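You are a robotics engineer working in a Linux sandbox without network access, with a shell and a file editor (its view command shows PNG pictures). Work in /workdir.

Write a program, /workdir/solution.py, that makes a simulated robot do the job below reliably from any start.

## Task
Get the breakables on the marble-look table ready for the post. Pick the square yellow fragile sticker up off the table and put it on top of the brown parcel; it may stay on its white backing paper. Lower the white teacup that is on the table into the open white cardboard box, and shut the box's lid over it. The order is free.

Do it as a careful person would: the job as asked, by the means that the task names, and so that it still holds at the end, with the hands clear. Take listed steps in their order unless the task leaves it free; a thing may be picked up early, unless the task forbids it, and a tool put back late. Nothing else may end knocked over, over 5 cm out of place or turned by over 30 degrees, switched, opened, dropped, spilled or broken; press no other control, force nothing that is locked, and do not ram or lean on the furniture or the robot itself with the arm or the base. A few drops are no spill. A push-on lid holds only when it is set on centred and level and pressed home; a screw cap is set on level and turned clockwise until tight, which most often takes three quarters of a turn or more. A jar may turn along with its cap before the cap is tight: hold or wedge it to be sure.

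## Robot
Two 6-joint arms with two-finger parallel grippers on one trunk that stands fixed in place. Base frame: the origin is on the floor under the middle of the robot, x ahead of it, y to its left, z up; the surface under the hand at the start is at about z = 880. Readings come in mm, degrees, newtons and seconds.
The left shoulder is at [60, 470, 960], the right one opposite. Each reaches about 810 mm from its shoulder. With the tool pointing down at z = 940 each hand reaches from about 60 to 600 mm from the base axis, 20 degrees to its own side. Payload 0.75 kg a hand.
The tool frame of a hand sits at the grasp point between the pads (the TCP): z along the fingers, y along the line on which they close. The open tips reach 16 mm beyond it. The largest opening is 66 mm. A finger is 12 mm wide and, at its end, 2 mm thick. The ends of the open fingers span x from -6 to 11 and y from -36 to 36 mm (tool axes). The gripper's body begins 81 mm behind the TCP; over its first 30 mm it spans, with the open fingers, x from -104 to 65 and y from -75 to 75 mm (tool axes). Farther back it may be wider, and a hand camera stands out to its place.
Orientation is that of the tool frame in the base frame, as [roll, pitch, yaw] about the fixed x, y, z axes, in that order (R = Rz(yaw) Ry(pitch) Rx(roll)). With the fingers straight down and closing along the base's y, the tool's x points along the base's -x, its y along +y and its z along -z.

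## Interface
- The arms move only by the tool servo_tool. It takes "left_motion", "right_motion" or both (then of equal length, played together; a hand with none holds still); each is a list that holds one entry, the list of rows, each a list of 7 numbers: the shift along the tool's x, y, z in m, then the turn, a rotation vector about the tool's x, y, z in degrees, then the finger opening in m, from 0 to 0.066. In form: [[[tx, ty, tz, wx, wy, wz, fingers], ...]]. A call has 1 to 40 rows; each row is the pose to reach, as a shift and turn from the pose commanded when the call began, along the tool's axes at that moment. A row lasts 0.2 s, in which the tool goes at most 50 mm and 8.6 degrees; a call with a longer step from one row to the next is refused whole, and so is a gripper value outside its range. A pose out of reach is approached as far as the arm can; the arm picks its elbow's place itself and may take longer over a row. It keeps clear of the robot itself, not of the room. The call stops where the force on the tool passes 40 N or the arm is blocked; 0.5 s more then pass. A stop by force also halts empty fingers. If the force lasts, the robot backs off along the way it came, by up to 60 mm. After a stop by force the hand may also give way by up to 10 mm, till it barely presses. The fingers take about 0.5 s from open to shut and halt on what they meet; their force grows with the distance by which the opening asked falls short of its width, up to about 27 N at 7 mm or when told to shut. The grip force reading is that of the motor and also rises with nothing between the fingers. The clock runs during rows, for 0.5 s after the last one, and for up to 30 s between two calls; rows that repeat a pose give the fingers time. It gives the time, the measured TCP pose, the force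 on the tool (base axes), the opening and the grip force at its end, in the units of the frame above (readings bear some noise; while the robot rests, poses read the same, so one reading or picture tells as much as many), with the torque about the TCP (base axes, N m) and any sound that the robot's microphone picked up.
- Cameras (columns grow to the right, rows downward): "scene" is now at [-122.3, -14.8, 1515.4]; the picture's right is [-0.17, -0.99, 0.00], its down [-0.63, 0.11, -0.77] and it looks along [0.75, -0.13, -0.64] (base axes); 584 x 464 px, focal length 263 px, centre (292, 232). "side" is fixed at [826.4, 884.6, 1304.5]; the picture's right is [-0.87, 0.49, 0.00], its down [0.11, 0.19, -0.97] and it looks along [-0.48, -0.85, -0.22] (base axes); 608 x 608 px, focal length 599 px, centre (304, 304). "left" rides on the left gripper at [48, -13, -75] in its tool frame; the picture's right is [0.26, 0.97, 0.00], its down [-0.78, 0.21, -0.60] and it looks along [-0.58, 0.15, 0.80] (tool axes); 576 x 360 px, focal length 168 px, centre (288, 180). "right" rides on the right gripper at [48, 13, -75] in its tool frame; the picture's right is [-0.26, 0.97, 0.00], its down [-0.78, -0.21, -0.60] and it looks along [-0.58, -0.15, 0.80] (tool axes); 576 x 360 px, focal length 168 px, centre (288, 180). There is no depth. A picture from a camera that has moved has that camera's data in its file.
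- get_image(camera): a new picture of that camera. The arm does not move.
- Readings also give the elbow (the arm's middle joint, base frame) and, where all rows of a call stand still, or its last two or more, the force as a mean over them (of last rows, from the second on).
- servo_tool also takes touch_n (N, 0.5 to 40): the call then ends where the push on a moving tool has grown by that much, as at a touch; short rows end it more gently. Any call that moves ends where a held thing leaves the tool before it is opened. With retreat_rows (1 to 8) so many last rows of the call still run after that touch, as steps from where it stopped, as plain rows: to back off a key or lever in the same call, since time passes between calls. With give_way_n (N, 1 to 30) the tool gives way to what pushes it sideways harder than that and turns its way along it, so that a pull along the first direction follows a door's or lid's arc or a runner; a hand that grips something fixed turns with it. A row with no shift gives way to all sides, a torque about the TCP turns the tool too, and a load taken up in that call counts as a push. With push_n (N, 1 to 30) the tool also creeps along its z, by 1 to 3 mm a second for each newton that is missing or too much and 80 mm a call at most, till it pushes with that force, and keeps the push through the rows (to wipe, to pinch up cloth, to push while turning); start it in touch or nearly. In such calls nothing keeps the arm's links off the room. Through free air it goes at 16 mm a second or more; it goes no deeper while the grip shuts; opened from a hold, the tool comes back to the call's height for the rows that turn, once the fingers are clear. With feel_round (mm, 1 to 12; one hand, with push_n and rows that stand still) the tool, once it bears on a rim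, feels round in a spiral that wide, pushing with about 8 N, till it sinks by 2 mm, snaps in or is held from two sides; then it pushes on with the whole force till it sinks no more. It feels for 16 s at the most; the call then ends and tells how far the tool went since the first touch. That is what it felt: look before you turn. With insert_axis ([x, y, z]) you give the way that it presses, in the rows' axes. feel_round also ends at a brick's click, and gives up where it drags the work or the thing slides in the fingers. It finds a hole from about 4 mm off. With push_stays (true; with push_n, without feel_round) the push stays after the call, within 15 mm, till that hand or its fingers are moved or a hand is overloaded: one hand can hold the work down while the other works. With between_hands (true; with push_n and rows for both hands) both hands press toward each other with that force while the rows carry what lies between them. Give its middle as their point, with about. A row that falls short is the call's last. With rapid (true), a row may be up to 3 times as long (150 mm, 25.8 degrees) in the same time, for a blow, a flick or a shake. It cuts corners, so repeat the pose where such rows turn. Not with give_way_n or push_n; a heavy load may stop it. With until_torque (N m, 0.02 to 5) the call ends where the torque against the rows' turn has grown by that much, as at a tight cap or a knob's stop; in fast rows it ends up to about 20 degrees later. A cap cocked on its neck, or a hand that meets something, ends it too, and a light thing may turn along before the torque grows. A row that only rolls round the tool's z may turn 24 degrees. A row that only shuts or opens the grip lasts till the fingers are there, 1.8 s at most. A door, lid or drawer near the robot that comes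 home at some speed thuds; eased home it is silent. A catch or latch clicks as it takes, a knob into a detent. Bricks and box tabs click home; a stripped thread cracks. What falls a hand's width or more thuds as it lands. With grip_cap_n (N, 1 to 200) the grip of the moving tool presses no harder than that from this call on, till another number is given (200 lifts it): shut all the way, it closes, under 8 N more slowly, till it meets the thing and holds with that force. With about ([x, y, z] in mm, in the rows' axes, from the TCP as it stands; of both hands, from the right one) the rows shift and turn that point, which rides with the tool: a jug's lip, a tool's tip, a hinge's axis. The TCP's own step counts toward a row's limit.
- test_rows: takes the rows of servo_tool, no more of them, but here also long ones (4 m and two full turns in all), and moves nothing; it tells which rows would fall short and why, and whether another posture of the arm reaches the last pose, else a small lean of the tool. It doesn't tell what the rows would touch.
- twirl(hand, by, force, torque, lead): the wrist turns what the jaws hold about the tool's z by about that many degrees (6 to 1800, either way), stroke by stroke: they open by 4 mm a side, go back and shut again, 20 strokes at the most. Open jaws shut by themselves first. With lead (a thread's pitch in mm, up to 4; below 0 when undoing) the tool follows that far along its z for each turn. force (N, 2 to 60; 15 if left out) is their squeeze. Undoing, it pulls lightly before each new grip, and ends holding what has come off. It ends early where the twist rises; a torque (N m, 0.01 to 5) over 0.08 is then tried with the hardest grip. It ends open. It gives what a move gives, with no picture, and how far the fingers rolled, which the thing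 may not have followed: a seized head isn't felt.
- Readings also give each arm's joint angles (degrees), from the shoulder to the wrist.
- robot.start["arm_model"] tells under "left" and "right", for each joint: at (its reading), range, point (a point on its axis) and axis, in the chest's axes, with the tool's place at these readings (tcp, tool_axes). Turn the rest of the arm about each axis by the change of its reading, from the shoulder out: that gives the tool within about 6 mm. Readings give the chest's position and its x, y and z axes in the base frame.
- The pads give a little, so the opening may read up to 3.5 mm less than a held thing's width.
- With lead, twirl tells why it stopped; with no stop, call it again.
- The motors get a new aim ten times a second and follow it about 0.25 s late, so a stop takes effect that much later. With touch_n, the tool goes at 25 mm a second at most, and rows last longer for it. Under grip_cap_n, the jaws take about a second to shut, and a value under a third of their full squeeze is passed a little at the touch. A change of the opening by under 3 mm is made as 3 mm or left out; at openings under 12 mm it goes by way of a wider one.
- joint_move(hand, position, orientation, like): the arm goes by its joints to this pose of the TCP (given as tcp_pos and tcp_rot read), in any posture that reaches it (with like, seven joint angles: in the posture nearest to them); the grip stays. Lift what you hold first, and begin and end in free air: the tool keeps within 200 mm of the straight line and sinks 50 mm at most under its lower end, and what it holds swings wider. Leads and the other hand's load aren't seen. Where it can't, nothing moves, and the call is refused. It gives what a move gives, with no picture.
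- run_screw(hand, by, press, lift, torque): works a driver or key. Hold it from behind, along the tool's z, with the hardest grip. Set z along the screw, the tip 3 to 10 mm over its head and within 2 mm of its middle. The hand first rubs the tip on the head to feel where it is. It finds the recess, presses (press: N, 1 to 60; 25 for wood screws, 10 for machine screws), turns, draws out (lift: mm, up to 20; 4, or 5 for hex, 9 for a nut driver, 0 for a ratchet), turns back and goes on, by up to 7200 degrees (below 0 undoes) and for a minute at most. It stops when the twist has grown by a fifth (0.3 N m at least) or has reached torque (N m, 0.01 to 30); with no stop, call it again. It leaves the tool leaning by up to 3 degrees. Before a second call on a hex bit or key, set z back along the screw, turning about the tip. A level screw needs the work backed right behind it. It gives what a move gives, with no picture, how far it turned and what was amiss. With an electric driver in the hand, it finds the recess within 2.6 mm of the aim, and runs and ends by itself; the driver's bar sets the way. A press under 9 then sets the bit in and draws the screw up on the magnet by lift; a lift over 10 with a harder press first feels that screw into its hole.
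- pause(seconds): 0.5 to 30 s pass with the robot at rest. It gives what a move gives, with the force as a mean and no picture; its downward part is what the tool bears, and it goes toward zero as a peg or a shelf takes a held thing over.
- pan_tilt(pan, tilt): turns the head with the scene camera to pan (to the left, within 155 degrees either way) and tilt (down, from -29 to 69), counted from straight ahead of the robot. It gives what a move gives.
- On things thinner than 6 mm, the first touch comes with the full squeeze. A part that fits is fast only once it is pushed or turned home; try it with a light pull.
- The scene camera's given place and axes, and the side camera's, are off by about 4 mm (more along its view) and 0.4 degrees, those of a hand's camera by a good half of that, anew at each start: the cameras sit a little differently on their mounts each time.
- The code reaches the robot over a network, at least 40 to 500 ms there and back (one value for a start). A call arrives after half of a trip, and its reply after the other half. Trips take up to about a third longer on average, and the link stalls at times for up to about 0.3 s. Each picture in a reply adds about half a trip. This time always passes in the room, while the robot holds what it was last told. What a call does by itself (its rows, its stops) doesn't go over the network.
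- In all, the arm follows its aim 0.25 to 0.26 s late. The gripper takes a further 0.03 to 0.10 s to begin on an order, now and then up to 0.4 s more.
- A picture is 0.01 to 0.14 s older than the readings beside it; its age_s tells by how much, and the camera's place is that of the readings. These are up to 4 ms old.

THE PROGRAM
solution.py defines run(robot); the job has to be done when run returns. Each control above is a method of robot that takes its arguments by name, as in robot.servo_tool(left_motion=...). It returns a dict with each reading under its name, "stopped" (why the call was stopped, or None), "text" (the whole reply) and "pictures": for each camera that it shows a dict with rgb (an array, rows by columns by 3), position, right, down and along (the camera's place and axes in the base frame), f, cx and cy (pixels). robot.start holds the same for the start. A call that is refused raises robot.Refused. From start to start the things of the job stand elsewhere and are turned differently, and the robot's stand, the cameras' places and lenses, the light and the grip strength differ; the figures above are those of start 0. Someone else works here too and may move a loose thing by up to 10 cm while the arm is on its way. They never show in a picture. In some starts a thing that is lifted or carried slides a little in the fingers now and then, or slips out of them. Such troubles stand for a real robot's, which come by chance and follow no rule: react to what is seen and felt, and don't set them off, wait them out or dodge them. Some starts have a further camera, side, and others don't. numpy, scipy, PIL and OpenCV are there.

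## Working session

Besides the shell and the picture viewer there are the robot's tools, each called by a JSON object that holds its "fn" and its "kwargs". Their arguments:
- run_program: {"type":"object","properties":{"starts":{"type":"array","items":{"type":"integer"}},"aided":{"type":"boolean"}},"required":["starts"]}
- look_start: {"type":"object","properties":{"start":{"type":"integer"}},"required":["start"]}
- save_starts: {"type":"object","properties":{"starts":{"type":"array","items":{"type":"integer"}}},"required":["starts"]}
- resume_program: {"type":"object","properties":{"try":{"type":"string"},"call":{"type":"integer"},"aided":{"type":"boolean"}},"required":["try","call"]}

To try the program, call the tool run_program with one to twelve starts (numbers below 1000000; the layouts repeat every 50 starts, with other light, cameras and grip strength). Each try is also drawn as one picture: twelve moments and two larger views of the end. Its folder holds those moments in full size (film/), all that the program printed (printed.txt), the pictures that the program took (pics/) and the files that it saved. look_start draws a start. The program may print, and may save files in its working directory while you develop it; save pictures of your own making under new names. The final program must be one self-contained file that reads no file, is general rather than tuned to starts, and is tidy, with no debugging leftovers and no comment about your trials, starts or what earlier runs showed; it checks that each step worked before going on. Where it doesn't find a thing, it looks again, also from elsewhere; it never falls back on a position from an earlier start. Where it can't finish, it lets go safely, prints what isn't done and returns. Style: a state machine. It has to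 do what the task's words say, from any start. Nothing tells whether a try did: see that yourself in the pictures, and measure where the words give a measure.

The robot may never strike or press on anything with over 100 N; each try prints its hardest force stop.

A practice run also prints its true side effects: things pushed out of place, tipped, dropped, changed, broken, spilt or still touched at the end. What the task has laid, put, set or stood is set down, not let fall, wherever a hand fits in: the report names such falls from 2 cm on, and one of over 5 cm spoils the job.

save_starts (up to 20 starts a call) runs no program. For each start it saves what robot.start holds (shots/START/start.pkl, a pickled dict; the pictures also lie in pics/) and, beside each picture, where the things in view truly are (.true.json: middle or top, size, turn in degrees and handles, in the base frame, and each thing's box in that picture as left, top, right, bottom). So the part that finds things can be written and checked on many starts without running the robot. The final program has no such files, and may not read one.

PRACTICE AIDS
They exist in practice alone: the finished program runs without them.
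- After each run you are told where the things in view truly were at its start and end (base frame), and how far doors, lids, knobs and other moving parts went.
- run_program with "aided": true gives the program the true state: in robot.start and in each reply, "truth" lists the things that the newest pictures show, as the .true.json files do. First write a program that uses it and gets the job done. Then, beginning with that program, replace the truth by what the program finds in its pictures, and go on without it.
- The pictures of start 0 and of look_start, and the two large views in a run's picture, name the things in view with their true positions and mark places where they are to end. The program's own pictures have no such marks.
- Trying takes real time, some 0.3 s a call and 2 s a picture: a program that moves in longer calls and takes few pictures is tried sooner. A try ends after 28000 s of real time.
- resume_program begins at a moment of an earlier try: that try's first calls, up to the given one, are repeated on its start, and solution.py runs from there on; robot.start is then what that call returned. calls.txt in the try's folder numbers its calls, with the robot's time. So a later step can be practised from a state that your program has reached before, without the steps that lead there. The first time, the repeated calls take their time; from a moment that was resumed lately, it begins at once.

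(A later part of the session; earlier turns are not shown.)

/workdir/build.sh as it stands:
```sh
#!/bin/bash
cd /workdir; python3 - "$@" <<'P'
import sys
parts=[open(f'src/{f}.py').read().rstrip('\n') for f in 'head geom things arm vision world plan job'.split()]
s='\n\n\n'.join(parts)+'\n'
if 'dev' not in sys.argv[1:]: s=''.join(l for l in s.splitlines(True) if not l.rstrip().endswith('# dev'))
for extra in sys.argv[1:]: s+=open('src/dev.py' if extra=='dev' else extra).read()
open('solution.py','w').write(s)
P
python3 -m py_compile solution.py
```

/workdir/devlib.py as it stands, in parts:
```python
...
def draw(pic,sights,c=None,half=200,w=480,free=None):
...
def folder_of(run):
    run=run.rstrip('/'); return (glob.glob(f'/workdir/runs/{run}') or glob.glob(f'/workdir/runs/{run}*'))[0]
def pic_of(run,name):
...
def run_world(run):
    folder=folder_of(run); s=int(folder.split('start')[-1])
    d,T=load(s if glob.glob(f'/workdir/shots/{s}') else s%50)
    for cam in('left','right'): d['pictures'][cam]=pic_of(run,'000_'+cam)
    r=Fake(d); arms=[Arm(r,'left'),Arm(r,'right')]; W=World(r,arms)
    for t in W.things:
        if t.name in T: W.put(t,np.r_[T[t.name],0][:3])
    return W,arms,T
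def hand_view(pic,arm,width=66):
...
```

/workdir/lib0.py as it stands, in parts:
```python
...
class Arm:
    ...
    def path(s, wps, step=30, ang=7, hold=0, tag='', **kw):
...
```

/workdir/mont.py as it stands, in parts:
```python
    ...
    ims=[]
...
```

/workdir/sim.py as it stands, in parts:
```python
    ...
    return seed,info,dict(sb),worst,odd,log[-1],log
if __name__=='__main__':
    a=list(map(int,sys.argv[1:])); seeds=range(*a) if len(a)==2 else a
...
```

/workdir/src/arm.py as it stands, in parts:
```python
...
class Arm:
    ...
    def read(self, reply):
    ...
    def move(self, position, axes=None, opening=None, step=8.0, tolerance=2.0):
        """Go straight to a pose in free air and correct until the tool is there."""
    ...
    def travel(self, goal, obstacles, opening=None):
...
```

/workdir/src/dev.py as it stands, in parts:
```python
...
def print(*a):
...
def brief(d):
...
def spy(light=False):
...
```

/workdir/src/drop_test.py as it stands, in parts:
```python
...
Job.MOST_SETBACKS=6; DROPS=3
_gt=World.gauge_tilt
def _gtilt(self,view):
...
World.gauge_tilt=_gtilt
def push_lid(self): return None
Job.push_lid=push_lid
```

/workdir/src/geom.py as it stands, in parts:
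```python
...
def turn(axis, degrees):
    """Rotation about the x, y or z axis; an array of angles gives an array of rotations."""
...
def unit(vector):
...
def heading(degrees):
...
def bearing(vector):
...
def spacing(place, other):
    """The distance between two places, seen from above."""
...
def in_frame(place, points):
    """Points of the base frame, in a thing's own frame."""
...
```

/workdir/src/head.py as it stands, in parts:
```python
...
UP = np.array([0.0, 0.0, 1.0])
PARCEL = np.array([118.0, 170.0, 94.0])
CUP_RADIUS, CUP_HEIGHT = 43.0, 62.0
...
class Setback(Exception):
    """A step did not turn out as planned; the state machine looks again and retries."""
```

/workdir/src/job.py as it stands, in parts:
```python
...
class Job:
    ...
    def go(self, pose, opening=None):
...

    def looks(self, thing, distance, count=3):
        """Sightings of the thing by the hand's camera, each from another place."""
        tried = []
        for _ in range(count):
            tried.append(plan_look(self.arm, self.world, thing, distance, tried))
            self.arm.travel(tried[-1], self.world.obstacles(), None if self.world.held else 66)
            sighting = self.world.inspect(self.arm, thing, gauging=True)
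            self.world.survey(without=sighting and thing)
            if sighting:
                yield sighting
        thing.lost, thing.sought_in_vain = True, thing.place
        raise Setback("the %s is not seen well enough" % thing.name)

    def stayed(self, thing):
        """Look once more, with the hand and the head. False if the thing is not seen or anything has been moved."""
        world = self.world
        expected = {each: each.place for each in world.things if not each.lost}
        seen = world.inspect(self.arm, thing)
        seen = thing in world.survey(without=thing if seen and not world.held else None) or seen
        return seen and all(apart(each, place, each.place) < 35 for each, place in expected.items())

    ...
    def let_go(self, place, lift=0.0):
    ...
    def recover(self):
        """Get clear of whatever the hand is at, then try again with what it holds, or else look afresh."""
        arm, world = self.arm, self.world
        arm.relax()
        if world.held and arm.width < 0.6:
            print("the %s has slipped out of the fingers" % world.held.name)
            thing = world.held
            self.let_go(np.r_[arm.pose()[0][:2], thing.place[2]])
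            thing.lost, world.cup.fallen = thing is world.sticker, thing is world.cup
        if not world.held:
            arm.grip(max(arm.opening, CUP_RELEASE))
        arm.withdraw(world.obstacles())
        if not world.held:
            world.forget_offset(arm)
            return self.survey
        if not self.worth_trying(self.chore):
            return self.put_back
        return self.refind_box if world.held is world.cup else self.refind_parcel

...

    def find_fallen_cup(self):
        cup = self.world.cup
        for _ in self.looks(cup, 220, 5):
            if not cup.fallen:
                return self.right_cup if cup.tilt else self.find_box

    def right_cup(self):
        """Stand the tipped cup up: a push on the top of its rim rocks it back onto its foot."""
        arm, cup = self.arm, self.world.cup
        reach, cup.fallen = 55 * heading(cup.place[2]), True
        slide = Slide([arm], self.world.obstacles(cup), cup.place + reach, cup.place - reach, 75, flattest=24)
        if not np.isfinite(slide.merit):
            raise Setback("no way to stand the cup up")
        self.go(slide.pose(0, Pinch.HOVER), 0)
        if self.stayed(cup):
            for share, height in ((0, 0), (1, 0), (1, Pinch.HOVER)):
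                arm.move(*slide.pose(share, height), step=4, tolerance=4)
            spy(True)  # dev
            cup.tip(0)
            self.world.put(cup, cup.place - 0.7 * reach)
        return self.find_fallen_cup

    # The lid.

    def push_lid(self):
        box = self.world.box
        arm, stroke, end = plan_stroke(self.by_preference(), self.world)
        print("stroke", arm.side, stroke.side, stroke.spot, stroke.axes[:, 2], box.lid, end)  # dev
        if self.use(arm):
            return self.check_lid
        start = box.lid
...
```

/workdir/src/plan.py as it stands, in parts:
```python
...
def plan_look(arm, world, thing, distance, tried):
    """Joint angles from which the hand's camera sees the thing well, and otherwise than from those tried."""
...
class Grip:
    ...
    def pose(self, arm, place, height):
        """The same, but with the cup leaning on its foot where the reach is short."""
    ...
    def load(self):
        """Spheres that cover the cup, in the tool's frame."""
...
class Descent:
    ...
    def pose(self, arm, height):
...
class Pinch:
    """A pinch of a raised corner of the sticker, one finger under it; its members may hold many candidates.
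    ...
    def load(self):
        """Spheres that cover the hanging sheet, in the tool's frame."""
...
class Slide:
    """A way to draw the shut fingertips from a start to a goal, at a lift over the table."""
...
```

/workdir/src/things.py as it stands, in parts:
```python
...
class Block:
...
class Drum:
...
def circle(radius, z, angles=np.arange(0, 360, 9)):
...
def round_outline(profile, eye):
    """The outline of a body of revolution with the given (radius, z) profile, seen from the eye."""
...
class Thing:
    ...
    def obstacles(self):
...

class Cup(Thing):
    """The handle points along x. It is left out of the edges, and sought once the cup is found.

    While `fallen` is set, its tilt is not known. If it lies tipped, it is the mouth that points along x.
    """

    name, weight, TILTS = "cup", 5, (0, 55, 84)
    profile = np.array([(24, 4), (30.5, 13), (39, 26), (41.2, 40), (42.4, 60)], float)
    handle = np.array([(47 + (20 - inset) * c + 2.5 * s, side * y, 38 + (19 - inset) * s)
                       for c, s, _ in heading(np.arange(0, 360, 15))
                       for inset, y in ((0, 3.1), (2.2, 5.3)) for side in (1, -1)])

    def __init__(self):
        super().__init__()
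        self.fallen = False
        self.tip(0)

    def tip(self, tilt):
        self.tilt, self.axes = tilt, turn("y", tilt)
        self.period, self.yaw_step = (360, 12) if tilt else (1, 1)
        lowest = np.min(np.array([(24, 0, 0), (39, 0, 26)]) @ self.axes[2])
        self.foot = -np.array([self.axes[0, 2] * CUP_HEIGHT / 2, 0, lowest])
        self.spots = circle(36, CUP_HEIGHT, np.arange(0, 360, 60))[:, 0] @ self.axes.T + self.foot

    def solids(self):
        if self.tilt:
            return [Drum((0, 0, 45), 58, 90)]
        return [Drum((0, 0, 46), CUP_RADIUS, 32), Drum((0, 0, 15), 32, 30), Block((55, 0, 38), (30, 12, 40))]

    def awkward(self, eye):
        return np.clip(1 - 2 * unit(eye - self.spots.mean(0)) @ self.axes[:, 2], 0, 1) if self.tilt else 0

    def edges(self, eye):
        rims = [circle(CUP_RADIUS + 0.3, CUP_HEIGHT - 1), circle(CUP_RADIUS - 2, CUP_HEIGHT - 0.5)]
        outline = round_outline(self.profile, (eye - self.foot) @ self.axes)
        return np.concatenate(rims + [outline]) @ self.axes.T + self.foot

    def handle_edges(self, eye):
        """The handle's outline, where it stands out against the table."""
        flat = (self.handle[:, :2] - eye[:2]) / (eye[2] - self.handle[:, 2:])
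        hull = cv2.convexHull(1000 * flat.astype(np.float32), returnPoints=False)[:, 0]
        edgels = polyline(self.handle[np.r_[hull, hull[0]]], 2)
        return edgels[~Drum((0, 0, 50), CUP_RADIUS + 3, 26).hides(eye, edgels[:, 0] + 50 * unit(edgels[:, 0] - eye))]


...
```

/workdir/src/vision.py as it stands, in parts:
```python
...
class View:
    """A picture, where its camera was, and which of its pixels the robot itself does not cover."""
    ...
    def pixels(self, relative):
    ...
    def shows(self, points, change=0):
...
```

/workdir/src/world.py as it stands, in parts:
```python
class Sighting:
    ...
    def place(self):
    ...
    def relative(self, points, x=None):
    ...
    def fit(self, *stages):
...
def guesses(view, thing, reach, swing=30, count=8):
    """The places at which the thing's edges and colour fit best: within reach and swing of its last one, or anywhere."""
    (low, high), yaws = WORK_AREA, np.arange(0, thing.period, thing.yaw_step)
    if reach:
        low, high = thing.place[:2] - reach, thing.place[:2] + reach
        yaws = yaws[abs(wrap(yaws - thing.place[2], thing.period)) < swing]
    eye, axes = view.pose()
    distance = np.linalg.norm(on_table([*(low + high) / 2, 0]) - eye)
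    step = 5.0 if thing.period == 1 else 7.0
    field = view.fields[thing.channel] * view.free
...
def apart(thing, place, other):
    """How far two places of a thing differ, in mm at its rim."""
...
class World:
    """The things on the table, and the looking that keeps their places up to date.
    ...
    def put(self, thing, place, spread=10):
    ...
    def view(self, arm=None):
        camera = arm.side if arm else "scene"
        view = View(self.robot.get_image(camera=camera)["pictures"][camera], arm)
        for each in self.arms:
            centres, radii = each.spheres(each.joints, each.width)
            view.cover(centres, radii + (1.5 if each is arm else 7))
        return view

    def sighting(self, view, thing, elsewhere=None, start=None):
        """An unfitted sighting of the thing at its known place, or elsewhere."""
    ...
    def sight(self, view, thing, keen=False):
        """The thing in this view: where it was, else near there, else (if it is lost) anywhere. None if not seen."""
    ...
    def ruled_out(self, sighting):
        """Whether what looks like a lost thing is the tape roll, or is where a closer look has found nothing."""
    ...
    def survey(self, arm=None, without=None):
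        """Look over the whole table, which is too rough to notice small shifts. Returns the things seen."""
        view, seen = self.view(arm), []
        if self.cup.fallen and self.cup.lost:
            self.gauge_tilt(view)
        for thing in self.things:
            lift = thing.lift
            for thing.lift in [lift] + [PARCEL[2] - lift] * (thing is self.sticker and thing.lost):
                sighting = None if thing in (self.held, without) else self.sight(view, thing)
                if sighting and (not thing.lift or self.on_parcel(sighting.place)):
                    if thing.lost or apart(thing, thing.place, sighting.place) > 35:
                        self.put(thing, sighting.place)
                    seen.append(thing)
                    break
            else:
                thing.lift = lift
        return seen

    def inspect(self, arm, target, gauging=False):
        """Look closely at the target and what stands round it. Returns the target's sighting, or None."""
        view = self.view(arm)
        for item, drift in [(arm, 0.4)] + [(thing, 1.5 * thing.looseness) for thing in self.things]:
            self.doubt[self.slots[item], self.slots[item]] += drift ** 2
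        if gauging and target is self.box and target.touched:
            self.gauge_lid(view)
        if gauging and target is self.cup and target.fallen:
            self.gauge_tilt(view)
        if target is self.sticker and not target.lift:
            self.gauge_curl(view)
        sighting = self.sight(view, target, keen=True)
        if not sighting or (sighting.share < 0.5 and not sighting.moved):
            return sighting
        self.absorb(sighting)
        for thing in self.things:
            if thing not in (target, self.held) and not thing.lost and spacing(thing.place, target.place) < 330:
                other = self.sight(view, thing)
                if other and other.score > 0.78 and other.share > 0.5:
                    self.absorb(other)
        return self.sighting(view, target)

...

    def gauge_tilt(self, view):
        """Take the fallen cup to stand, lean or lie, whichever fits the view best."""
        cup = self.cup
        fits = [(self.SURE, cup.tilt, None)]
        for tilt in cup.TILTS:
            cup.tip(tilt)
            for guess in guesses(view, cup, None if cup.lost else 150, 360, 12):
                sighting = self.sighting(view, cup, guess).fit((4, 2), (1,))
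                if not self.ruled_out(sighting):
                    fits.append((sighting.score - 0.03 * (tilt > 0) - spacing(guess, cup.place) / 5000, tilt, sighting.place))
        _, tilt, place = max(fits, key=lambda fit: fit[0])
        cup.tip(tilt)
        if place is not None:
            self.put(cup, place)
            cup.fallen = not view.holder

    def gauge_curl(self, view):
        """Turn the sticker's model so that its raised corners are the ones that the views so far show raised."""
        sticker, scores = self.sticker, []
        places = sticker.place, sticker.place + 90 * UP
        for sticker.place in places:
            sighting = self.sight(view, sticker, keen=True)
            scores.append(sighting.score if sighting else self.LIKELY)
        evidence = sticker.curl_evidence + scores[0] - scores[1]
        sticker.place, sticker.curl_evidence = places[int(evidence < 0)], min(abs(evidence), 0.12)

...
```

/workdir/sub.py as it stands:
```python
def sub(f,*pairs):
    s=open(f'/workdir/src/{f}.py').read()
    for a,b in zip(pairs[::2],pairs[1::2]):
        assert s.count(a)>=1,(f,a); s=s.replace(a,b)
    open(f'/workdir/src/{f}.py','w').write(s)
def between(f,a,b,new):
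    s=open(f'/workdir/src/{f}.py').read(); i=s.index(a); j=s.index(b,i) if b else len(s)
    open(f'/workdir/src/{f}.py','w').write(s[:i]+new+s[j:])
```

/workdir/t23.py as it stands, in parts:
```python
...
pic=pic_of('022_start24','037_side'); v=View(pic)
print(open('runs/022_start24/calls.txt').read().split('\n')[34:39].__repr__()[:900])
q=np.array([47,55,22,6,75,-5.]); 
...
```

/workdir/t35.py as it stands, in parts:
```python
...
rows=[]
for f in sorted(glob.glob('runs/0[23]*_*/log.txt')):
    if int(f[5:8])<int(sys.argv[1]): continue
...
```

```bash
cd /workdir && cp -r src src_bak11 && python3 - <<'P'
from sub import *
between('things','class Cup(Thing):','    def handle_edges','''class Cup(Thing):
    """The handle points along x. It is left out of the edges, and sought once the cup is found.

    While `fallen` is set, it may stand or lie tipped onto its flank. If tipped, it is the mouth that points along x.
    """

    name, weight, TIPPED = "cup", 5, 57
    profile = np.array([(24, 4), (30.5, 13), (39, 26), (41.2, 40), (42.4, 60)], float)
    handle = np.array([(47 + (20 - inset) * c + 2.5 * s, side * y, 38 + (19 - inset) * s)
                       for c, s, _ in heading(np.arange(0, 360, 15))
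                       for inset, y in ((0, 3.1), (2.2, 5.3)) for side in (1, -1)])

    def __init__(self):
        super().__init__()
        self.fallen = False
        self.tip(0)

    def tip(self, tilt):
        self.tilt, self.axes = tilt, turn("y", tilt)
        self.period, self.yaw_step = (360, 12) if tilt else (1, 1)
        self.foot = -np.array([self.axes[0, 2] * CUP_HEIGHT / 2, 0, self.axes[2, 0] * self.profile[0, 0]])
        self.spots = circle(36, CUP_HEIGHT, np.arange(0, 360, 60))[:, 0] @ self.axes.T + self.foot

    def solids(self):
        if self.tilt:
            return [Drum((0, 0, 45), 58, 90)]
        return [Drum((0, 0, 46), CUP_RADIUS, 32), Drum((0, 0, 15), 32, 30), Block((55, 0, 38), (30, 12, 40))]

    def edges(self, eye):
        eye = (eye - self.foot) @ self.axes
        rims = [circle(CUP_RADIUS + 0.3, CUP_HEIGHT - 1), circle(CUP_RADIUS - 2, CUP_HEIGHT - 0.5)]
        if unit(eye)[2] < 0.5:
            near = bearing(eye) + np.arange(-72, 73, 9)
            rims = [circle(24, 0, near)] + (rims if eye[2] > CUP_HEIGHT + 30 else [circle(CUP_RADIUS, CUP_HEIGHT, near)])
        return np.concatenate(rims + [round_outline(self.profile, eye)]) @ self.axes.T + self.foot

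''')
P
cat > t37.py <<'P'
# fits of standing/tipped cup on drop pictures
from devlib import *
import re,os
def cases(run):
    f=folder_of(run); L=open(f+'/log.txt').read().split('\n'); calls=[(int(a[0]),float(a[1]),a[3]) for a in map(str.split,open(f+'/calls.txt')) if a[0].isdigit()]
    t=0; box=None; out=[]
    for i,l in enumerate(L):
        m=re.match(r'  \[r t: ([\d.]+)\]',l)
        if m: t=float(m[1])
        m=re.match(r'   sight scene box\*? \[([^\]]+)\].*err \[([^\]]+)\]',l)
        if m: box=np.array(m[1].split(),float)-np.array(m[2].split(),float)
        if l.startswith('   gauge right') and 'TRUTH c=' in L[i+1]:
            m=re.match(r'   TRUTH c=\[([^\]]+)\] y=(\S+) t=(\S+)',L[i+1]); c=np.array(m[1].split(','),float)
            n=next(n for n,tt,k in calls if tt>=t-0.05 and k=='get_image')
            for k in (n,n+1,n+2):
                if os.path.exists(f'{f}/pics/{k:03d}_right.png'): out.append((f'{k:03d}_right',c,float(m[3]),box)); break
    return out
if __name__=='__main__':
  ims=[]
  for run in sys.argv[1:]:
    W,arms,T=run_world(run); cup=W.cup
    for n,c,t,box in cases(run):
        if c[2]<880: continue
        if box is not None: W.put(W.box,box)
        pic=pic_of(run,n); v=hand_view(pic,arms[1]); out=[]; best=None
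        uv=v.pixels(v.relative(c)); inview=v.shows(c[None])[0]
        for tilt in (0,cup.TIPPED):
            cup.tip(tilt); W.put(cup,np.r_[c[:2]+[30,-40],0])
            S=[W.sighting(v,cup,g).fit((4,2),(1,)) for g in guesses(v,cup,150,360,12)]
            true=[s for s in S if spacing(s.place,c)<30 and (t>20)==(tilt>0)]; false=[s for s in S if s not in true]
            for tag,G in (('T',true),('F',false)):
                if G:
                    s=max(G,key=lambda s:s.score); el=np.degrees(np.arcsin(unit((in_frame(s.place,v.pose()[0])-cup.foot)@cup.axes-62*UP)[2]))
                    out.append(f'{tag}{tilt}:{s.score:.2f}/{s.share:.1f}/g{s.gain:.0f}'+(f' y{s.place[2]%360:.0f} e{el:.0f}' if tilt else ''))
        print(run[-3:],n[:3],f't={t:.0f}',int(inview),' | '.join(out),flush=True)
P
export OMP_NUM_THREADS=1; (python3 t37.py 039_start507 040_start500 040_start503 > a.txt 2>&1 & python3 t37.py 040_start507 040_start508 040_start517 040_start518 > b.txt 2>&1; wait); cat a.txt b.txt
```

```text
500 088 t=0 0 F0:0.60/0.4/g7 | F57:0.61/0.4/g8 y134 e54
503 047 t=58 1 F0:0.48/0.7/g3 | T57:0.55/1.0/g12 y180 e33 | F57:0.46/0.8/g1 y26 e2
503 055 t=58 1 F0:0.44/0.7/g0 | T57:0.73/1.0/g18 y42 e-1 | F57:0.53/0.5/g4 y44 e1
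503 064 t=58 0 F0:0.48/1.0/g4 | F57:0.51/1.0/g7 y214 e53
503 067 t=58 1 F0:0.46/0.5/g1 | T57:0.53/1.0/g6 y50 e-2 | F57:0.69/0.5/g11 y265 e74
503 073 t=58 0 F0:0.57/0.4/g6 | F57:0.00/0.0/g0 y120 e-4
503 082 t=58 0 F0:0.36/0.7/g-6 | F57:0.45/0.7/g1 y21 e6
503 094 t=58 1 F0:0.44/0.9/g0 | F57:0.54/0.9/g9 y288 e57
503 106 t=58 1 F0:0.39/1.0/g-5 | F57:0.44/1.0/g0 y360 e2
503 109 t=58 1 F0:0.44/1.0/g-0 | F57:0.48/1.0/g4 y223 e55
503 112 t=58 1 F0:0.58/1.0/g14 | T57:0.91/1.0/g50 y38 e26 | F57:0.57/0.7/g6 y118 e2
503 115 t=58 1 F0:0.33/0.9/g-11 | F57:0.48/0.3/g5 y197 e19
503 118 t=58 1 F0:0.51/0.7/g5 | F57:0.52/0.7/g4 y112 e-29
503 127 t=58 1 F0:0.63/0.4/g9 | F57:0.55/0.5/g5 y347 e64
503 130 t=58 0 F0:0.00/0.0/g0 | F57:0.00/0.0/g0 y144 e-10
503 138 t=58 0 F0:0.00/0.0/g0 | F57:0.00/0.0/g0 y288 e79
503 141 t=58 0 F0:0.21/0.3/g-6 | F57:0.48/0.3/g4 y353 e27
508 045 t=0 1 F0:0.48/0.4/g3 | F57:0.71/1.0/g26 y136 e51
517 094 t=0 1 F0:0.53/1.0/g7 | F57:0.83/1.0/g42 y91 e34
517 148 t=0 1 F0:0.32/1.0/g-13 | F57:0.37/0.2/g1 y179 e78
517 151 t=0 0 F0:0.10/0.3/g-9 | F57:0.10/0.3/g-5 y12 e-16
517 154 t=0 0 F0:0.00/0.0/g0 | F57:0.00/0.0/g0 y288 e-1
517 157 t=0 0 T0:0.00/0.0/g0 | F0:0.00/0.0/g0 | F57:0.00/0.0/g0 y180 e76
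517 174 t=0 1 T0:0.35/0.9/g-9 | F0:0.48/0.7/g3 | F57:0.56/0.4/g4 y357 e-29
518 058 t=58 0 F0:0.50/0.4/g5 | F57:0.55/0.7/g6 y14 e8
518 061 t=58 0 F0:0.44/0.6/g0 | F57:0.53/0.6/g4 y133 e-2
518 071 t=58 0 F0:0.63/0.5/g10 | F57:0.00/0.0/g0 y312 e-5
518 080 t=58 0 F0:0.48/0.5/g2 | F57:0.54/0.6/g7 y301 e42
518 089 t=58 0 F0:0.21/0.4/g-5 | F57:0.50/0.4/g3 y42 e22
518 092 t=58 0 F0:0.50/0.6/g4 | F57:0.52/0.4/g4 y4 e13
518 100 t=58 1 F0:0.47/0.3/g4 | F57:0.46/0.9/g2 y39 e9
518 113 t=58 0 F0:0.48/0.7/g3 | T57:0.15/0.1/g1 y216 e-8 | F57:0.33/0.1/g4 y181 e26
```

```bash
cd /workdir && python3 - <<'P'
s=open('t37.py').read()
a=s.index("            n=next("); b=s.index("    return out")
s=s[:a]+"""            G=[tt for n,tt,k in calls if k=='get_image']; P=sorted(os.path.basename(p)[:-4] for p in glob.glob(f+'/pics/*.png') if '/000_' not in p)
            assert len(G)==len(P),(len(G),len(P))
            out.append((next(p for p,tt in zip(P,G) if tt>=t-0.05 and 'right' in p),c,float(m[3]),box))
"""+s[b:]
open('t37.py','w').write(s)
P
export OMP_NUM_THREADS=1; (python3 t37.py 039_start507 040_start500 040_start503 > a.txt 2>&1 & python3 t37.py 040_start507 040_start508 040_start517 040_start518 > b.txt 2>&1; wait); cat a.txt b.txt
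```

```text
500 040 t=59 0 F0:0.48/0.4/g7 | F57:0.64/0.3/g6 y266 e-6
500 052 t=0 0 F0:0.44/0.2/g5 | F57:0.59/0.5/g9 y147 e41
500 088 t=58 0 F0:0.59/0.4/g7 | F57:0.63/0.4/g8 y59 e51
500 100 t=0 0 F0:0.41/0.3/g2 | F57:0.61/0.6/g7 y273 e2
500 139 t=58 0 F0:0.59/0.4/g7 | F57:0.64/0.4/g9 y61 e55
500 150 t=0 0 F0:0.32/0.8/g-10 | F57:0.57/0.7/g6 y303 e-17
503 047 t=58 1 F0:0.48/0.7/g3 | T57:0.55/1.0/g12 y180 e33 | F57:0.46/0.8/g1 y26 e2
503 051 t=58 1 F0:0.39/1.0/g-5 | T57:0.70/1.0/g16 y38 e-3 | F57:0.58/0.6/g6 y58 e1
503 055 t=58 1 F0:0.44/0.7/g0 | T57:0.73/1.0/g18 y42 e-1 | F57:0.53/0.5/g4 y44 e1
503 064 t=58 0 F0:0.48/1.0/g4 | F57:0.51/1.0/g7 y214 e53
503 067 t=58 1 F0:0.46/0.5/g1 | T57:0.53/1.0/g6 y50 e-2 | F57:0.68/0.4/g11 y265 e74
503 073 t=58 0 F0:0.57/0.4/g6 | F57:0.00/0.0/g0 y120 e-4
503 076 t=58 1 F0:0.45/0.7/g1 | T57:0.56/0.7/g5 y256 e-9 | F57:0.57/0.5/g7 y220 e4
503 082 t=58 0 F0:0.36/0.7/g-6 | F57:0.45/0.7/g1 y21 e6
503 090 t=58 1 F0:0.47/0.7/g2 | T57:0.61/1.0/g18 y40 e22 | F57:0.55/0.8/g6 y131 e-5
503 094 t=58 1 F0:0.44/0.9/g0 | F57:0.54/0.8/g5 y97 e-26
503 098 t=58 1 F0:0.54/0.5/g5 | F57:0.44/1.0/g-0 y195 e37
503 106 t=58 1 F0:0.39/1.0/g-5 | F57:0.44/1.0/g0 y360 e2
503 112 t=58 1 F0:0.58/1.0/g14 | T57:0.91/1.0/g50 y38 e26 | F57:0.57/0.7/g6 y118 e2
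503 118 t=58 1 F0:0.51/0.7/g5 | F57:0.52/0.7/g4 y112 e-29
503 121 t=58 0 F0:0.07/0.1/g-4 | F57:0.49/0.4/g4 y345 e6
503 124 t=58 1 F0:0.50/0.9/g6 | T57:0.62/0.9/g11 y43 e-2 | F57:0.57/1.0/g8 y106 e-14
503 127 t=58 1 F0:0.63/0.4/g10 | F57:0.55/0.5/g5 y347 e64
503 130 t=58 0 F0:0.00/0.0/g0 | F57:0.00/0.0/g0 y144 e-10
503 138 t=58 0 F0:0.00/0.0/g0 | F57:0.00/0.0/g0 y288 e79
503 141 t=58 0 F0:0.21/0.3/g-6 | F57:0.48/0.3/g4 y353 e27
503 145 t=58 0 F0:0.47/0.4/g2 | F57:0.49/0.5/g2 y37 e1
503 148 t=58 0 F0:0.41/0.2/g3 | F57:0.00/0.0/g0 y264 e74
503 152 t=58 0 F0:0.00/0.0/g0 | F57:0.00/0.0/g0 y12 e3
507 047 t=58 1 F0:0.47/0.8/g3 | T57:0.89/1.0/g49 y146 e26 | F57:0.53/1.0/g10 y266 e35
507 064 t=0 1 T0:0.94/1.0/g41 | F0:0.47/0.7/g2 | F57:0.80/1.0/g38 y192 e40
507 101 t=58 1 F0:0.53/1.0/g8 | T57:0.90/1.0/g50 y139 e29 | F57:0.54/1.0/g11 y251 e40
507 114 t=0 1 T0:0.96/1.0/g43 | F0:0.38/0.8/g-4 | F57:0.76/1.0/g34 y194 e41
507 150 t=0 1 T0:0.94/1.0/g41 | F0:0.50/0.6/g4 | F57:0.75/1.0/g34 y192 e40
508 041 t=58 1 F0:0.43/1.0/g-1 | T57:0.82/1.0/g41 y133 e28 | F57:0.28/0.4/g-5 y279 e30
508 054 t=0 1 T0:0.90/1.0/g38 | F0:0.33/0.6/g-6 | F57:0.64/1.0/g21 y60 e41
508 091 t=0 1 T0:0.91/1.0/g43 | F0:0.47/0.4/g2 | F57:0.77/1.0/g33 y203 e45
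508 127 t=0 1 T0:0.91/1.0/g39 | F0:0.40/0.6/g-2 | F57:0.74/1.0/g30 y169 e45
517 039 t=58 1 F0:0.64/0.7/g12 | T57:0.92/0.7/g38 y191 e25 | F57:0.83/0.4/g19 y10 e41
517 051 t=0 1 T0:0.95/1.0/g42 | F0:0.47/0.7/g3 | F57:0.60/1.0/g17 y167 e37
517 091 t=58 1 F0:0.42/1.0/g-2 | T57:0.88/1.0/g54 y91 e11 | F57:0.34/1.0/g-11 y302 e33
517 106 t=0 1 T0:0.94/1.0/g41 | F0:0.58/0.6/g8 | F57:0.60/1.0/g17 y350 e26
517 142 t=0 0 F0:0.49/0.4/g3 | F57:0.37/1.0/g-4 y322 e-26
517 145 t=0 1 F0:0.49/0.5/g3 | F57:0.50/1.0/g4 y348 e-21
517 151 t=0 0 F0:0.10/0.3/g-9 | F57:0.10/0.3/g-5 y12 e-16
517 154 t=0 0 F0:0.00/0.0/g0 | F57:0.00/0.0/g0 y288 e-1
517 165 t=0 0 T0:0.00/0.0/g0 | F0:0.00/0.0/g0 | F57:0.00/0.0/g0 y156 e57
517 168 t=0 0 F0:0.48/0.2/g5 | F57:0.60/0.7/g7 y355 e-15
517 171 t=0 0 F0:0.39/0.1/g3 | F57:0.53/0.5/g5 y205 e73
517 174 t=0 1 T0:0.35/0.9/g-9 | F0:0.48/0.7/g3 | F57:0.56/0.4/g4 y357 e-29
517 180 t=0 0 F0:0.05/0.1/g-2 | F57:0.00/0.0/g0 y144 e25
517 192 t=0 0 F0:0.59/0.5/g9 | F57:0.48/0.6/g3 y180 e78
518 051 t=58 0 F0:0.43/0.4/g1 | F57:0.26/0.3/g1 y46 e27
518 055 t=58 1 F0:0.43/1.0/g-1 | F57:0.66/1.0/g22 y12 e59
518 061 t=58 0 F0:0.44/0.6/g0 | F57:0.53/0.6/g4 y133 e-2
518 067 t=58 0 F0:0.60/0.4/g7 | F57:0.55/0.6/g9 y31 e12
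518 071 t=58 0 F0:0.63/0.5/g10 | F57:0.00/0.0/g0 y312 e-5
518 080 t=58 0 F0:0.48/0.5/g2 | F57:0.54/0.6/g7 y301 e42
518 089 t=58 0 F0:0.21/0.4/g-5 | F57:0.50/0.4/g3 y42 e22
518 092 t=58 0 F0:0.50/0.6/g4 | F57:0.52/0.4/g4 y4 e13
518 095 t=58 0 F0:0.40/0.4/g6 | F57:0.41/0.4/g3 y131 e5
518 100 t=58 1 F0:0.46/0.3/g3 | F57:0.46/0.9/g2 y39 e9
518 103 t=58 1 F0:0.54/0.2/g7 | F57:0.63/0.7/g9 y144 e4
518 113 t=58 0 F0:0.48/0.7/g3 | T57:0.15/0.1/g1 y216 e-8 | F57:0.33/0.1/g4 y181 e26
518 123 t=58 0 F0:0.00/0.0/g0 | F57:0.00/0.0/g0 y12 e-1
518 126 t=58 0 F0:0.00/0.0/g0 | F57:0.00/0.0/g0 y12 e10
```

```bash
cd /workdir && cat > t38.py <<'P'
from devlib import *
run=sys.argv[1]; W,arms,T=run_world(run); ims=[]; c0=np.array(list(map(float,sys.argv[2:5])))
for n in sys.argv[5:]:
    pic=pic_of(run,n); v=hand_view(pic,arms[1]) if 'right' in n else View(pic); cup=W.cup
    cup.tip(57); W.put(cup,c0)
    S=[W.sighting(v,cup,g).fit((4,2),(1,)) for g in guesses(v,cup,30,40,12)]
    s=max(S,key=lambda s:s.score); print(n,s.place,'%.2f'%s.score,s.change,s.gain); ims.append(draw(pic,[s],half=80,w=340))
ims+=[0*ims[0]]*(-len(ims)%4); cv2.imwrite('tmp.png',np.vstack([np.hstack(ims[i:i+4]) for i in range(0,len(ims),4)]))
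P
OMP_NUM_THREADS=1 python3 t38.py 040_start503 368 -160 40 045_scene 047_right 051_right 055_right 067_right 090_right 112_right 124_right
```

```text
045_scene [ 361.  -166.2   38.5] 0.70 0 32.14703210945448
047_right [ 365.3 -155.2   38.3] 0.78 [-0.   0.1  0.1 -0.1 -0.4  0.2] 42.01486728977288
051_right [ 371.4 -161.3   41. ] 0.70 [-0.   0.   0.1 -1.1  0.1 -0.6] 16.645906564864788
055_right [ 363.5 -163.8   41.5] 0.73 [ 0.1 -0.2 -0.3 -0.8  0.1 -0.6] 18.019910657676984
067_right [ 367.7 -149.3   40.1] 0.76 [ 0.1  0.3  0.6 -0.4 -0.1  0.2] 20.17488661251785
090_right [ 362.5 -155.    40.3] 0.61 [ 0.   0.1  0.1  0.1 -0.2  0.1] 17.652052893855796
112_right [ 361.5 -160.4   38.4] 0.91 [ 0.   0.3  0.4 -0.1  0.2  0.2] 50.070482550031194
124_right [ 402.9 -181.    36.9] 0.62 [-0.1 -0.  -0.1 -0.4 -0.2  0.4] 8.690993907779282
```

View /workdir/tmp.png

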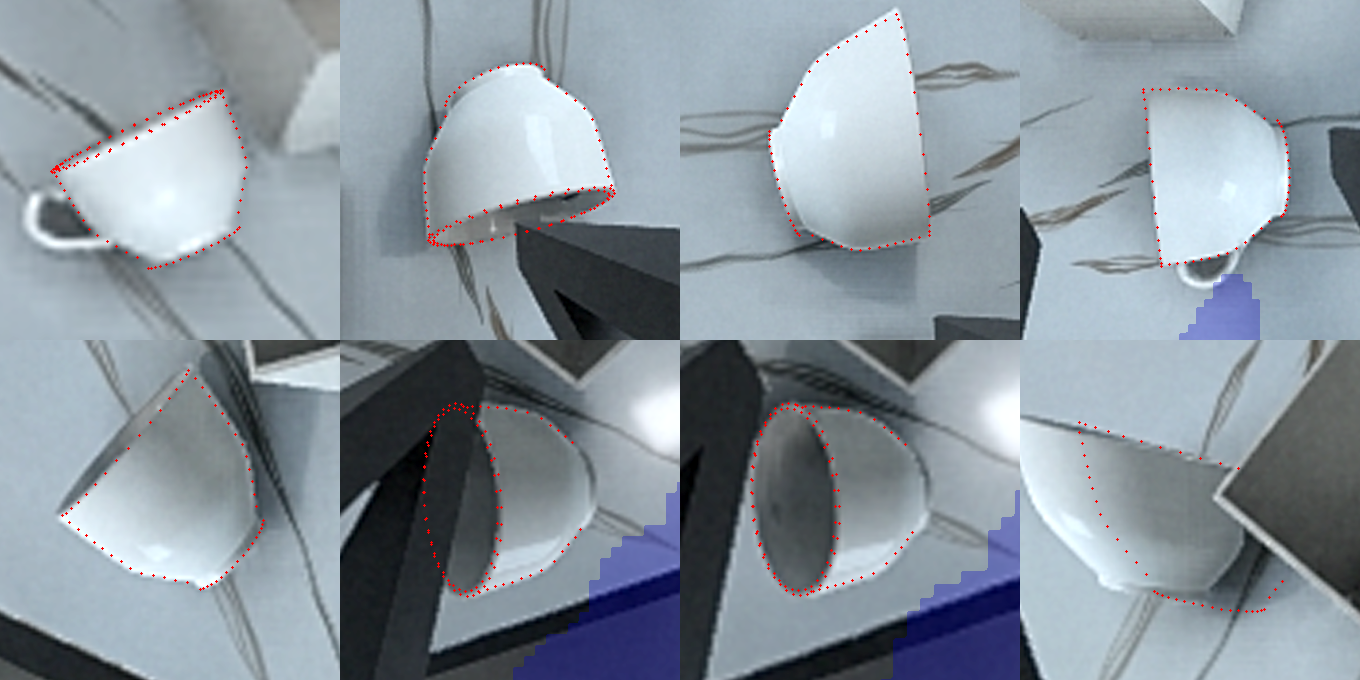

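```bash
cd /workdir && python3 - <<'P'
from sub import *
sub('world','''        view, seen = self.view(arm), []
        if self.cup.fallen and self.cup.lost:
            self.gauge_tilt(view)
        for thing in self.things:
            lift = thing.lift
            for thing.lift in [lift] + [PARCEL[2] - lift] * (thing is self.sticker and thing.lost):
                sighting = None if thing in (self.held, without) else self.sight(view, thing)
''','''        view, seen, unsought = self.view(arm), [], [self.held, without] + [self.cup] * self.cup.fallen
        if self.cup.fallen and self.cup.lost:
            for _, place in self.gauge_fall(view):
                self.put(self.cup, place)
        for thing in self.things:
            lift = thing.lift
            for thing.lift in [lift] + [PARCEL[2] - lift] * (thing is self.sticker and thing.lost):
                sighting = None if thing in unsought else self.sight(view, thing)
''','''        if gauging and target is self.cup and target.fallen:
            self.gauge_tilt(view)
''','''''',
'''    """The places at which the thing's edges and colour fit best: within reach and swing of its last one, or anywhere."""''',
'''    """The places at which the thing's edges and colour fit best: within reach and swing of its last, or anywhere."""''')
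between('world','    def gauge_tilt','    def gauge_curl','''    def gauge_fall(self, view):
        """A list with the tilt and place of the fallen cup that fit the view best; empty if none fits."""
        cup, fits = self.cup, {}
        for tilt in (0, cup.TIPPED):
            cup.tip(tilt)
            for guess in guesses(view, cup, None if cup.lost else 170, 360, 20):
                sighting = self.sighting(view, cup, guess).fit((4, 2), (1,))
                if sighting.score > self.LIKELY and sighting.share > 0.6 and not self.ruled_out(sighting):
                    fits[sighting.score] = tilt, sighting.place
        return [fits[max(fits)]] if fits else []

''')
between('job','    def looks(self','    def stayed','''    def viewpoints(self, thing, distance, count):
        """Bring the hand's camera to one place after another from which it should see the thing."""
        tried = []
        for _ in range(count):
            tried.append(plan_look(self.arm, self.world, thing, distance, tried))
            self.arm.travel(tried[-1], self.world.obstacles(), None if self.world.held else 66)
            yield
        thing.lost, thing.sought_in_vain = True, thing.place
        raise Setback("the %s is not seen well enough" % thing.name)

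    def looks(self, thing, distance, count=3):
        """Sightings of the thing by the hand's camera, each from another place."""
        for _ in self.viewpoints(thing, distance, count):
            sighting = self.world.inspect(self.arm, thing, gauging=True)
            self.world.survey(without=sighting and thing)
            if sighting:
                yield sighting

''')
between('job','    def find_fallen_cup','    # The lid.','''    def find_fallen_cup(self):
        """Look round the place where the cup fell until two views agree on where and how it lies."""
        world, cup, earlier = self.world, self.world.cup, []
        for _ in self.viewpoints(cup, 260, 6):
            for tilt, place in world.gauge_fall(world.view(self.arm)):
                cup.tip(tilt)
                if any(tilt == other_tilt and apart(cup, place, other) < 30 for other_tilt, other in earlier):
                    world.put(cup, place)
                    cup.fallen = False
                    return self.right_cup if tilt else self.find_box
                earlier.append((tilt, place))

    def right_cup(self):
        """Stand the tipped cup up: a push on the top of its rim rocks it back onto its foot."""
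        arm, cup = self.arm, self.world.cup
        reach, cup.fallen = 55 * heading(cup.place[2]), True
        slide = Slide([arm], self.world.obstacles(cup), cup.place + reach, cup.place - reach, 75, flattest=24)
        if not np.isfinite(slide.merit):
            raise Setback("no way to stand the cup up")
        self.go(slide.pose(0, Pinch.HOVER), 0)
        if self.stayed(cup):
            slide.start, slide.goal = cup.place + reach, cup.place - reach
            for share, height in ((0, 0), (1, 0), (1, Pinch.HOVER)):
                arm.move(*slide.pose(share, height), step=4, tolerance=4)
            spy(True)  # dev
            self.world.put(cup, cup.place - 0.7 * reach)
        return self.find_fallen_cup

''')
sub('job','''            thing = world.held
            self.let_go(np.r_[arm.pose()[0][:2], thing.place[2]])
''','''            thing, (position, axes) = world.held, arm.pose()
            self.let_go(np.r_[(position + axes @ arm.load[:, :3].mean(0))[:2], thing.place[2]])
''')
s=open('src/drop_test.py').read()
a=s.index('_gt=World'); b=s.index('def push_lid')
s=s[:a]+'''_gt=World.gauge_fall
def _gtilt(self,view):
    t0=time.process_time(); r=_gt(self,view); c=self.cup
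    print('   gauge',view.holder and view.holder.side,r,'anchor',c.place,'%.1fs'%(time.process_time()-t0)); brief(_D['last']); return r
World.gauge_fall=_gtilt
'''+s[b:]
open('src/drop_test.py','w').write(s)
s=open('devlib.py').read()
s=s.replace("""    for cam in('left','right'): d['pictures'][cam]=pic_of(run,'000_'+cam)
""","""    for cam in('left','right'): d['pictures'][cam]['rgb']=pic_of(run,'000_'+cam)['rgb']; d['pictures'][cam]['f']=pic_of(run,'000_'+cam)['f']
""")
open('devlib.py','w').write(s)
P
export OMP_NUM_THREADS=1; sed -i 's/guesses(v,cup,150,360,12)/guesses(v,cup,170,360,20)/' t37.py; (python3 t37.py 039_start507 040_start500 040_start503 > a.txt 2>&1 & python3 t37.py 040_start507 040_start508 040_start517 040_start518 > b.txt 2>&1; wait); cat a.txt b.txt | awk '$4==1'
```

```text
500 040 t=59 1 F0:0.61/1.0/g15 | T57:0.88/1.0/g47 y148 e40 | F57:0.50/0.4/g2 y328 e1
500 052 t=0 1 T0:0.95/1.0/g42 | F0:0.46/0.9/g2 | F57:0.87/1.0/g44 y180 e43
500 088 t=58 1 F0:0.57/1.0/g11 | T57:0.93/1.0/g53 y128 e29 | F57:0.65/1.0/g23 y299 e31
500 100 t=0 1 T0:0.91/1.0/g38 | F0:0.42/0.6/g-1 | F57:0.82/1.0/g39 y190 e42
500 139 t=58 1 F0:0.60/1.0/g13 | T57:0.92/1.0/g51 y131 e30 | F57:0.73/1.0/g31 y301 e32
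500 150 t=0 1 T0:0.94/1.0/g41 | F0:0.42/0.5/g-0 | F57:0.81/1.0/g38 y191 e42
503 047 t=58 1 F0:0.60/0.4/g8 | T57:0.60/0.7/g13 y178 e32 | F57:0.67/0.4/g7 y1 e-18
503 051 t=58 1 F0:0.51/0.5/g4 | T57:0.70/1.0/g16 y38 e-3 | F57:0.61/0.5/g6 y26 e-9
503 055 t=58 1 F0:0.48/0.2/g5 | T57:0.73/1.0/g18 y42 e-1 | F57:0.46/0.5/g2 y32 e8
503 067 t=58 1 F0:0.45/0.5/g1 | T57:0.54/1.0/g6 y50 e-3 | F57:0.55/0.4/g5 y286 e66
503 076 t=58 1 F0:0.58/0.3/g7 | T57:0.71/0.3/g10 y36 e70 | F57:0.50/0.8/g3 y297 e-23
503 090 t=58 1 F0:0.61/0.6/g10 | F57:0.52/0.3/g7 y161 e18
503 098 t=58 1 F0:0.61/0.5/g9 | F57:0.39/1.0/g-6 y194 e37
503 106 t=58 1 F0:0.56/0.3/g7 | T57:0.86/0.7/g37 y39 e12 | F57:0.57/0.2/g5 y359 e-11
503 112 t=58 1 F0:0.52/0.8/g7 | T57:0.87/0.9/g42 y39 e25 | F57:0.47/1.0/g3 y301 e56
503 124 t=58 1 F0:0.50/0.9/g5 | T57:0.64/0.9/g12 y43 e-1 | F57:0.57/0.8/g6 y42 e-1
503 148 t=58 1 F0:0.47/0.7/g3 | T57:0.43/0.8/g-0 y191 e-1 | F57:0.54/0.7/g5 y193 e1
507 047 t=58 1 F0:0.50/0.7/g4 | T57:0.89/1.0/g49 y146 e26 | F57:0.52/1.0/g8 y273 e35
507 064 t=0 1 T0:0.94/1.0/g41 | F0:0.44/0.4/g2 | F57:0.77/1.0/g35 y185 e39
507 101 t=58 1 F0:0.53/1.0/g7 | T57:0.91/1.0/g50 y139 e29 | F57:0.61/1.0/g18 y303 e34
507 114 t=0 1 T0:0.95/1.0/g42 | F0:0.37/0.2/g1 | F57:0.76/1.0/g34 y194 e41
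507 150 t=0 1 T0:0.94/1.0/g41 | F0:0.49/0.6/g3 | F57:0.75/1.0/g34 y193 e40
508 041 t=58 1 F0:0.59/0.4/g8 | T57:0.84/1.0/g43 y134 e28 | F57:0.30/1.0/g-9 y58 e2
508 054 t=0 1 T0:0.90/1.0/g38 | F0:0.38/0.7/g-4 | F57:0.64/1.0/g20 y84 e43
508 091 t=0 1 T0:0.92/1.0/g43 | F0:0.46/0.4/g2 | F57:0.75/1.0/g31 y169 e46
508 127 t=0 1 T0:0.91/1.0/g39 | F0:0.63/0.4/g10 | F57:0.73/1.0/g28 y169 e44
517 039 t=58 1 F0:0.63/0.7/g11 | T57:0.92/0.7/g38 y191 e25 | F57:0.78/0.4/g17 y6 e41
517 051 t=0 1 T0:0.95/1.0/g42 | F0:0.41/0.7/g-2 | F57:0.65/1.0/g23 y202 e40
517 091 t=58 1 F0:0.61/0.5/g10 | T57:0.87/1.0/g53 y89 e11 | F57:0.53/0.9/g5 y354 e-13
517 106 t=0 1 T0:0.94/1.0/g41 | F0:0.57/0.6/g8 | F57:0.62/1.0/g19 y340 e26
517 142 t=0 1 T0:0.52/0.7/g6 | F0:0.66/0.5/g14 | F57:0.62/0.3/g10 y272 e16
517 145 t=0 1 F0:0.49/0.5/g3 | F57:0.50/0.5/g3 y168 e83
517 171 t=0 1 T0:0.53/0.3/g7 | F0:0.69/0.3/g14 | F57:0.62/0.5/g10 y223 e65
```

```bash
cd /workdir && ./build.sh dev src/drop_test.py && awk 'length>120 && !/# dev/' src/{head,geom,things,arm,vision,world,plan,job}.py
```

```text
            rims = [circle(24, 0, near)] + (rims if eye[2] > CUP_HEIGHT + 30 else [circle(CUP_RADIUS, CUP_HEIGHT, near)])
```

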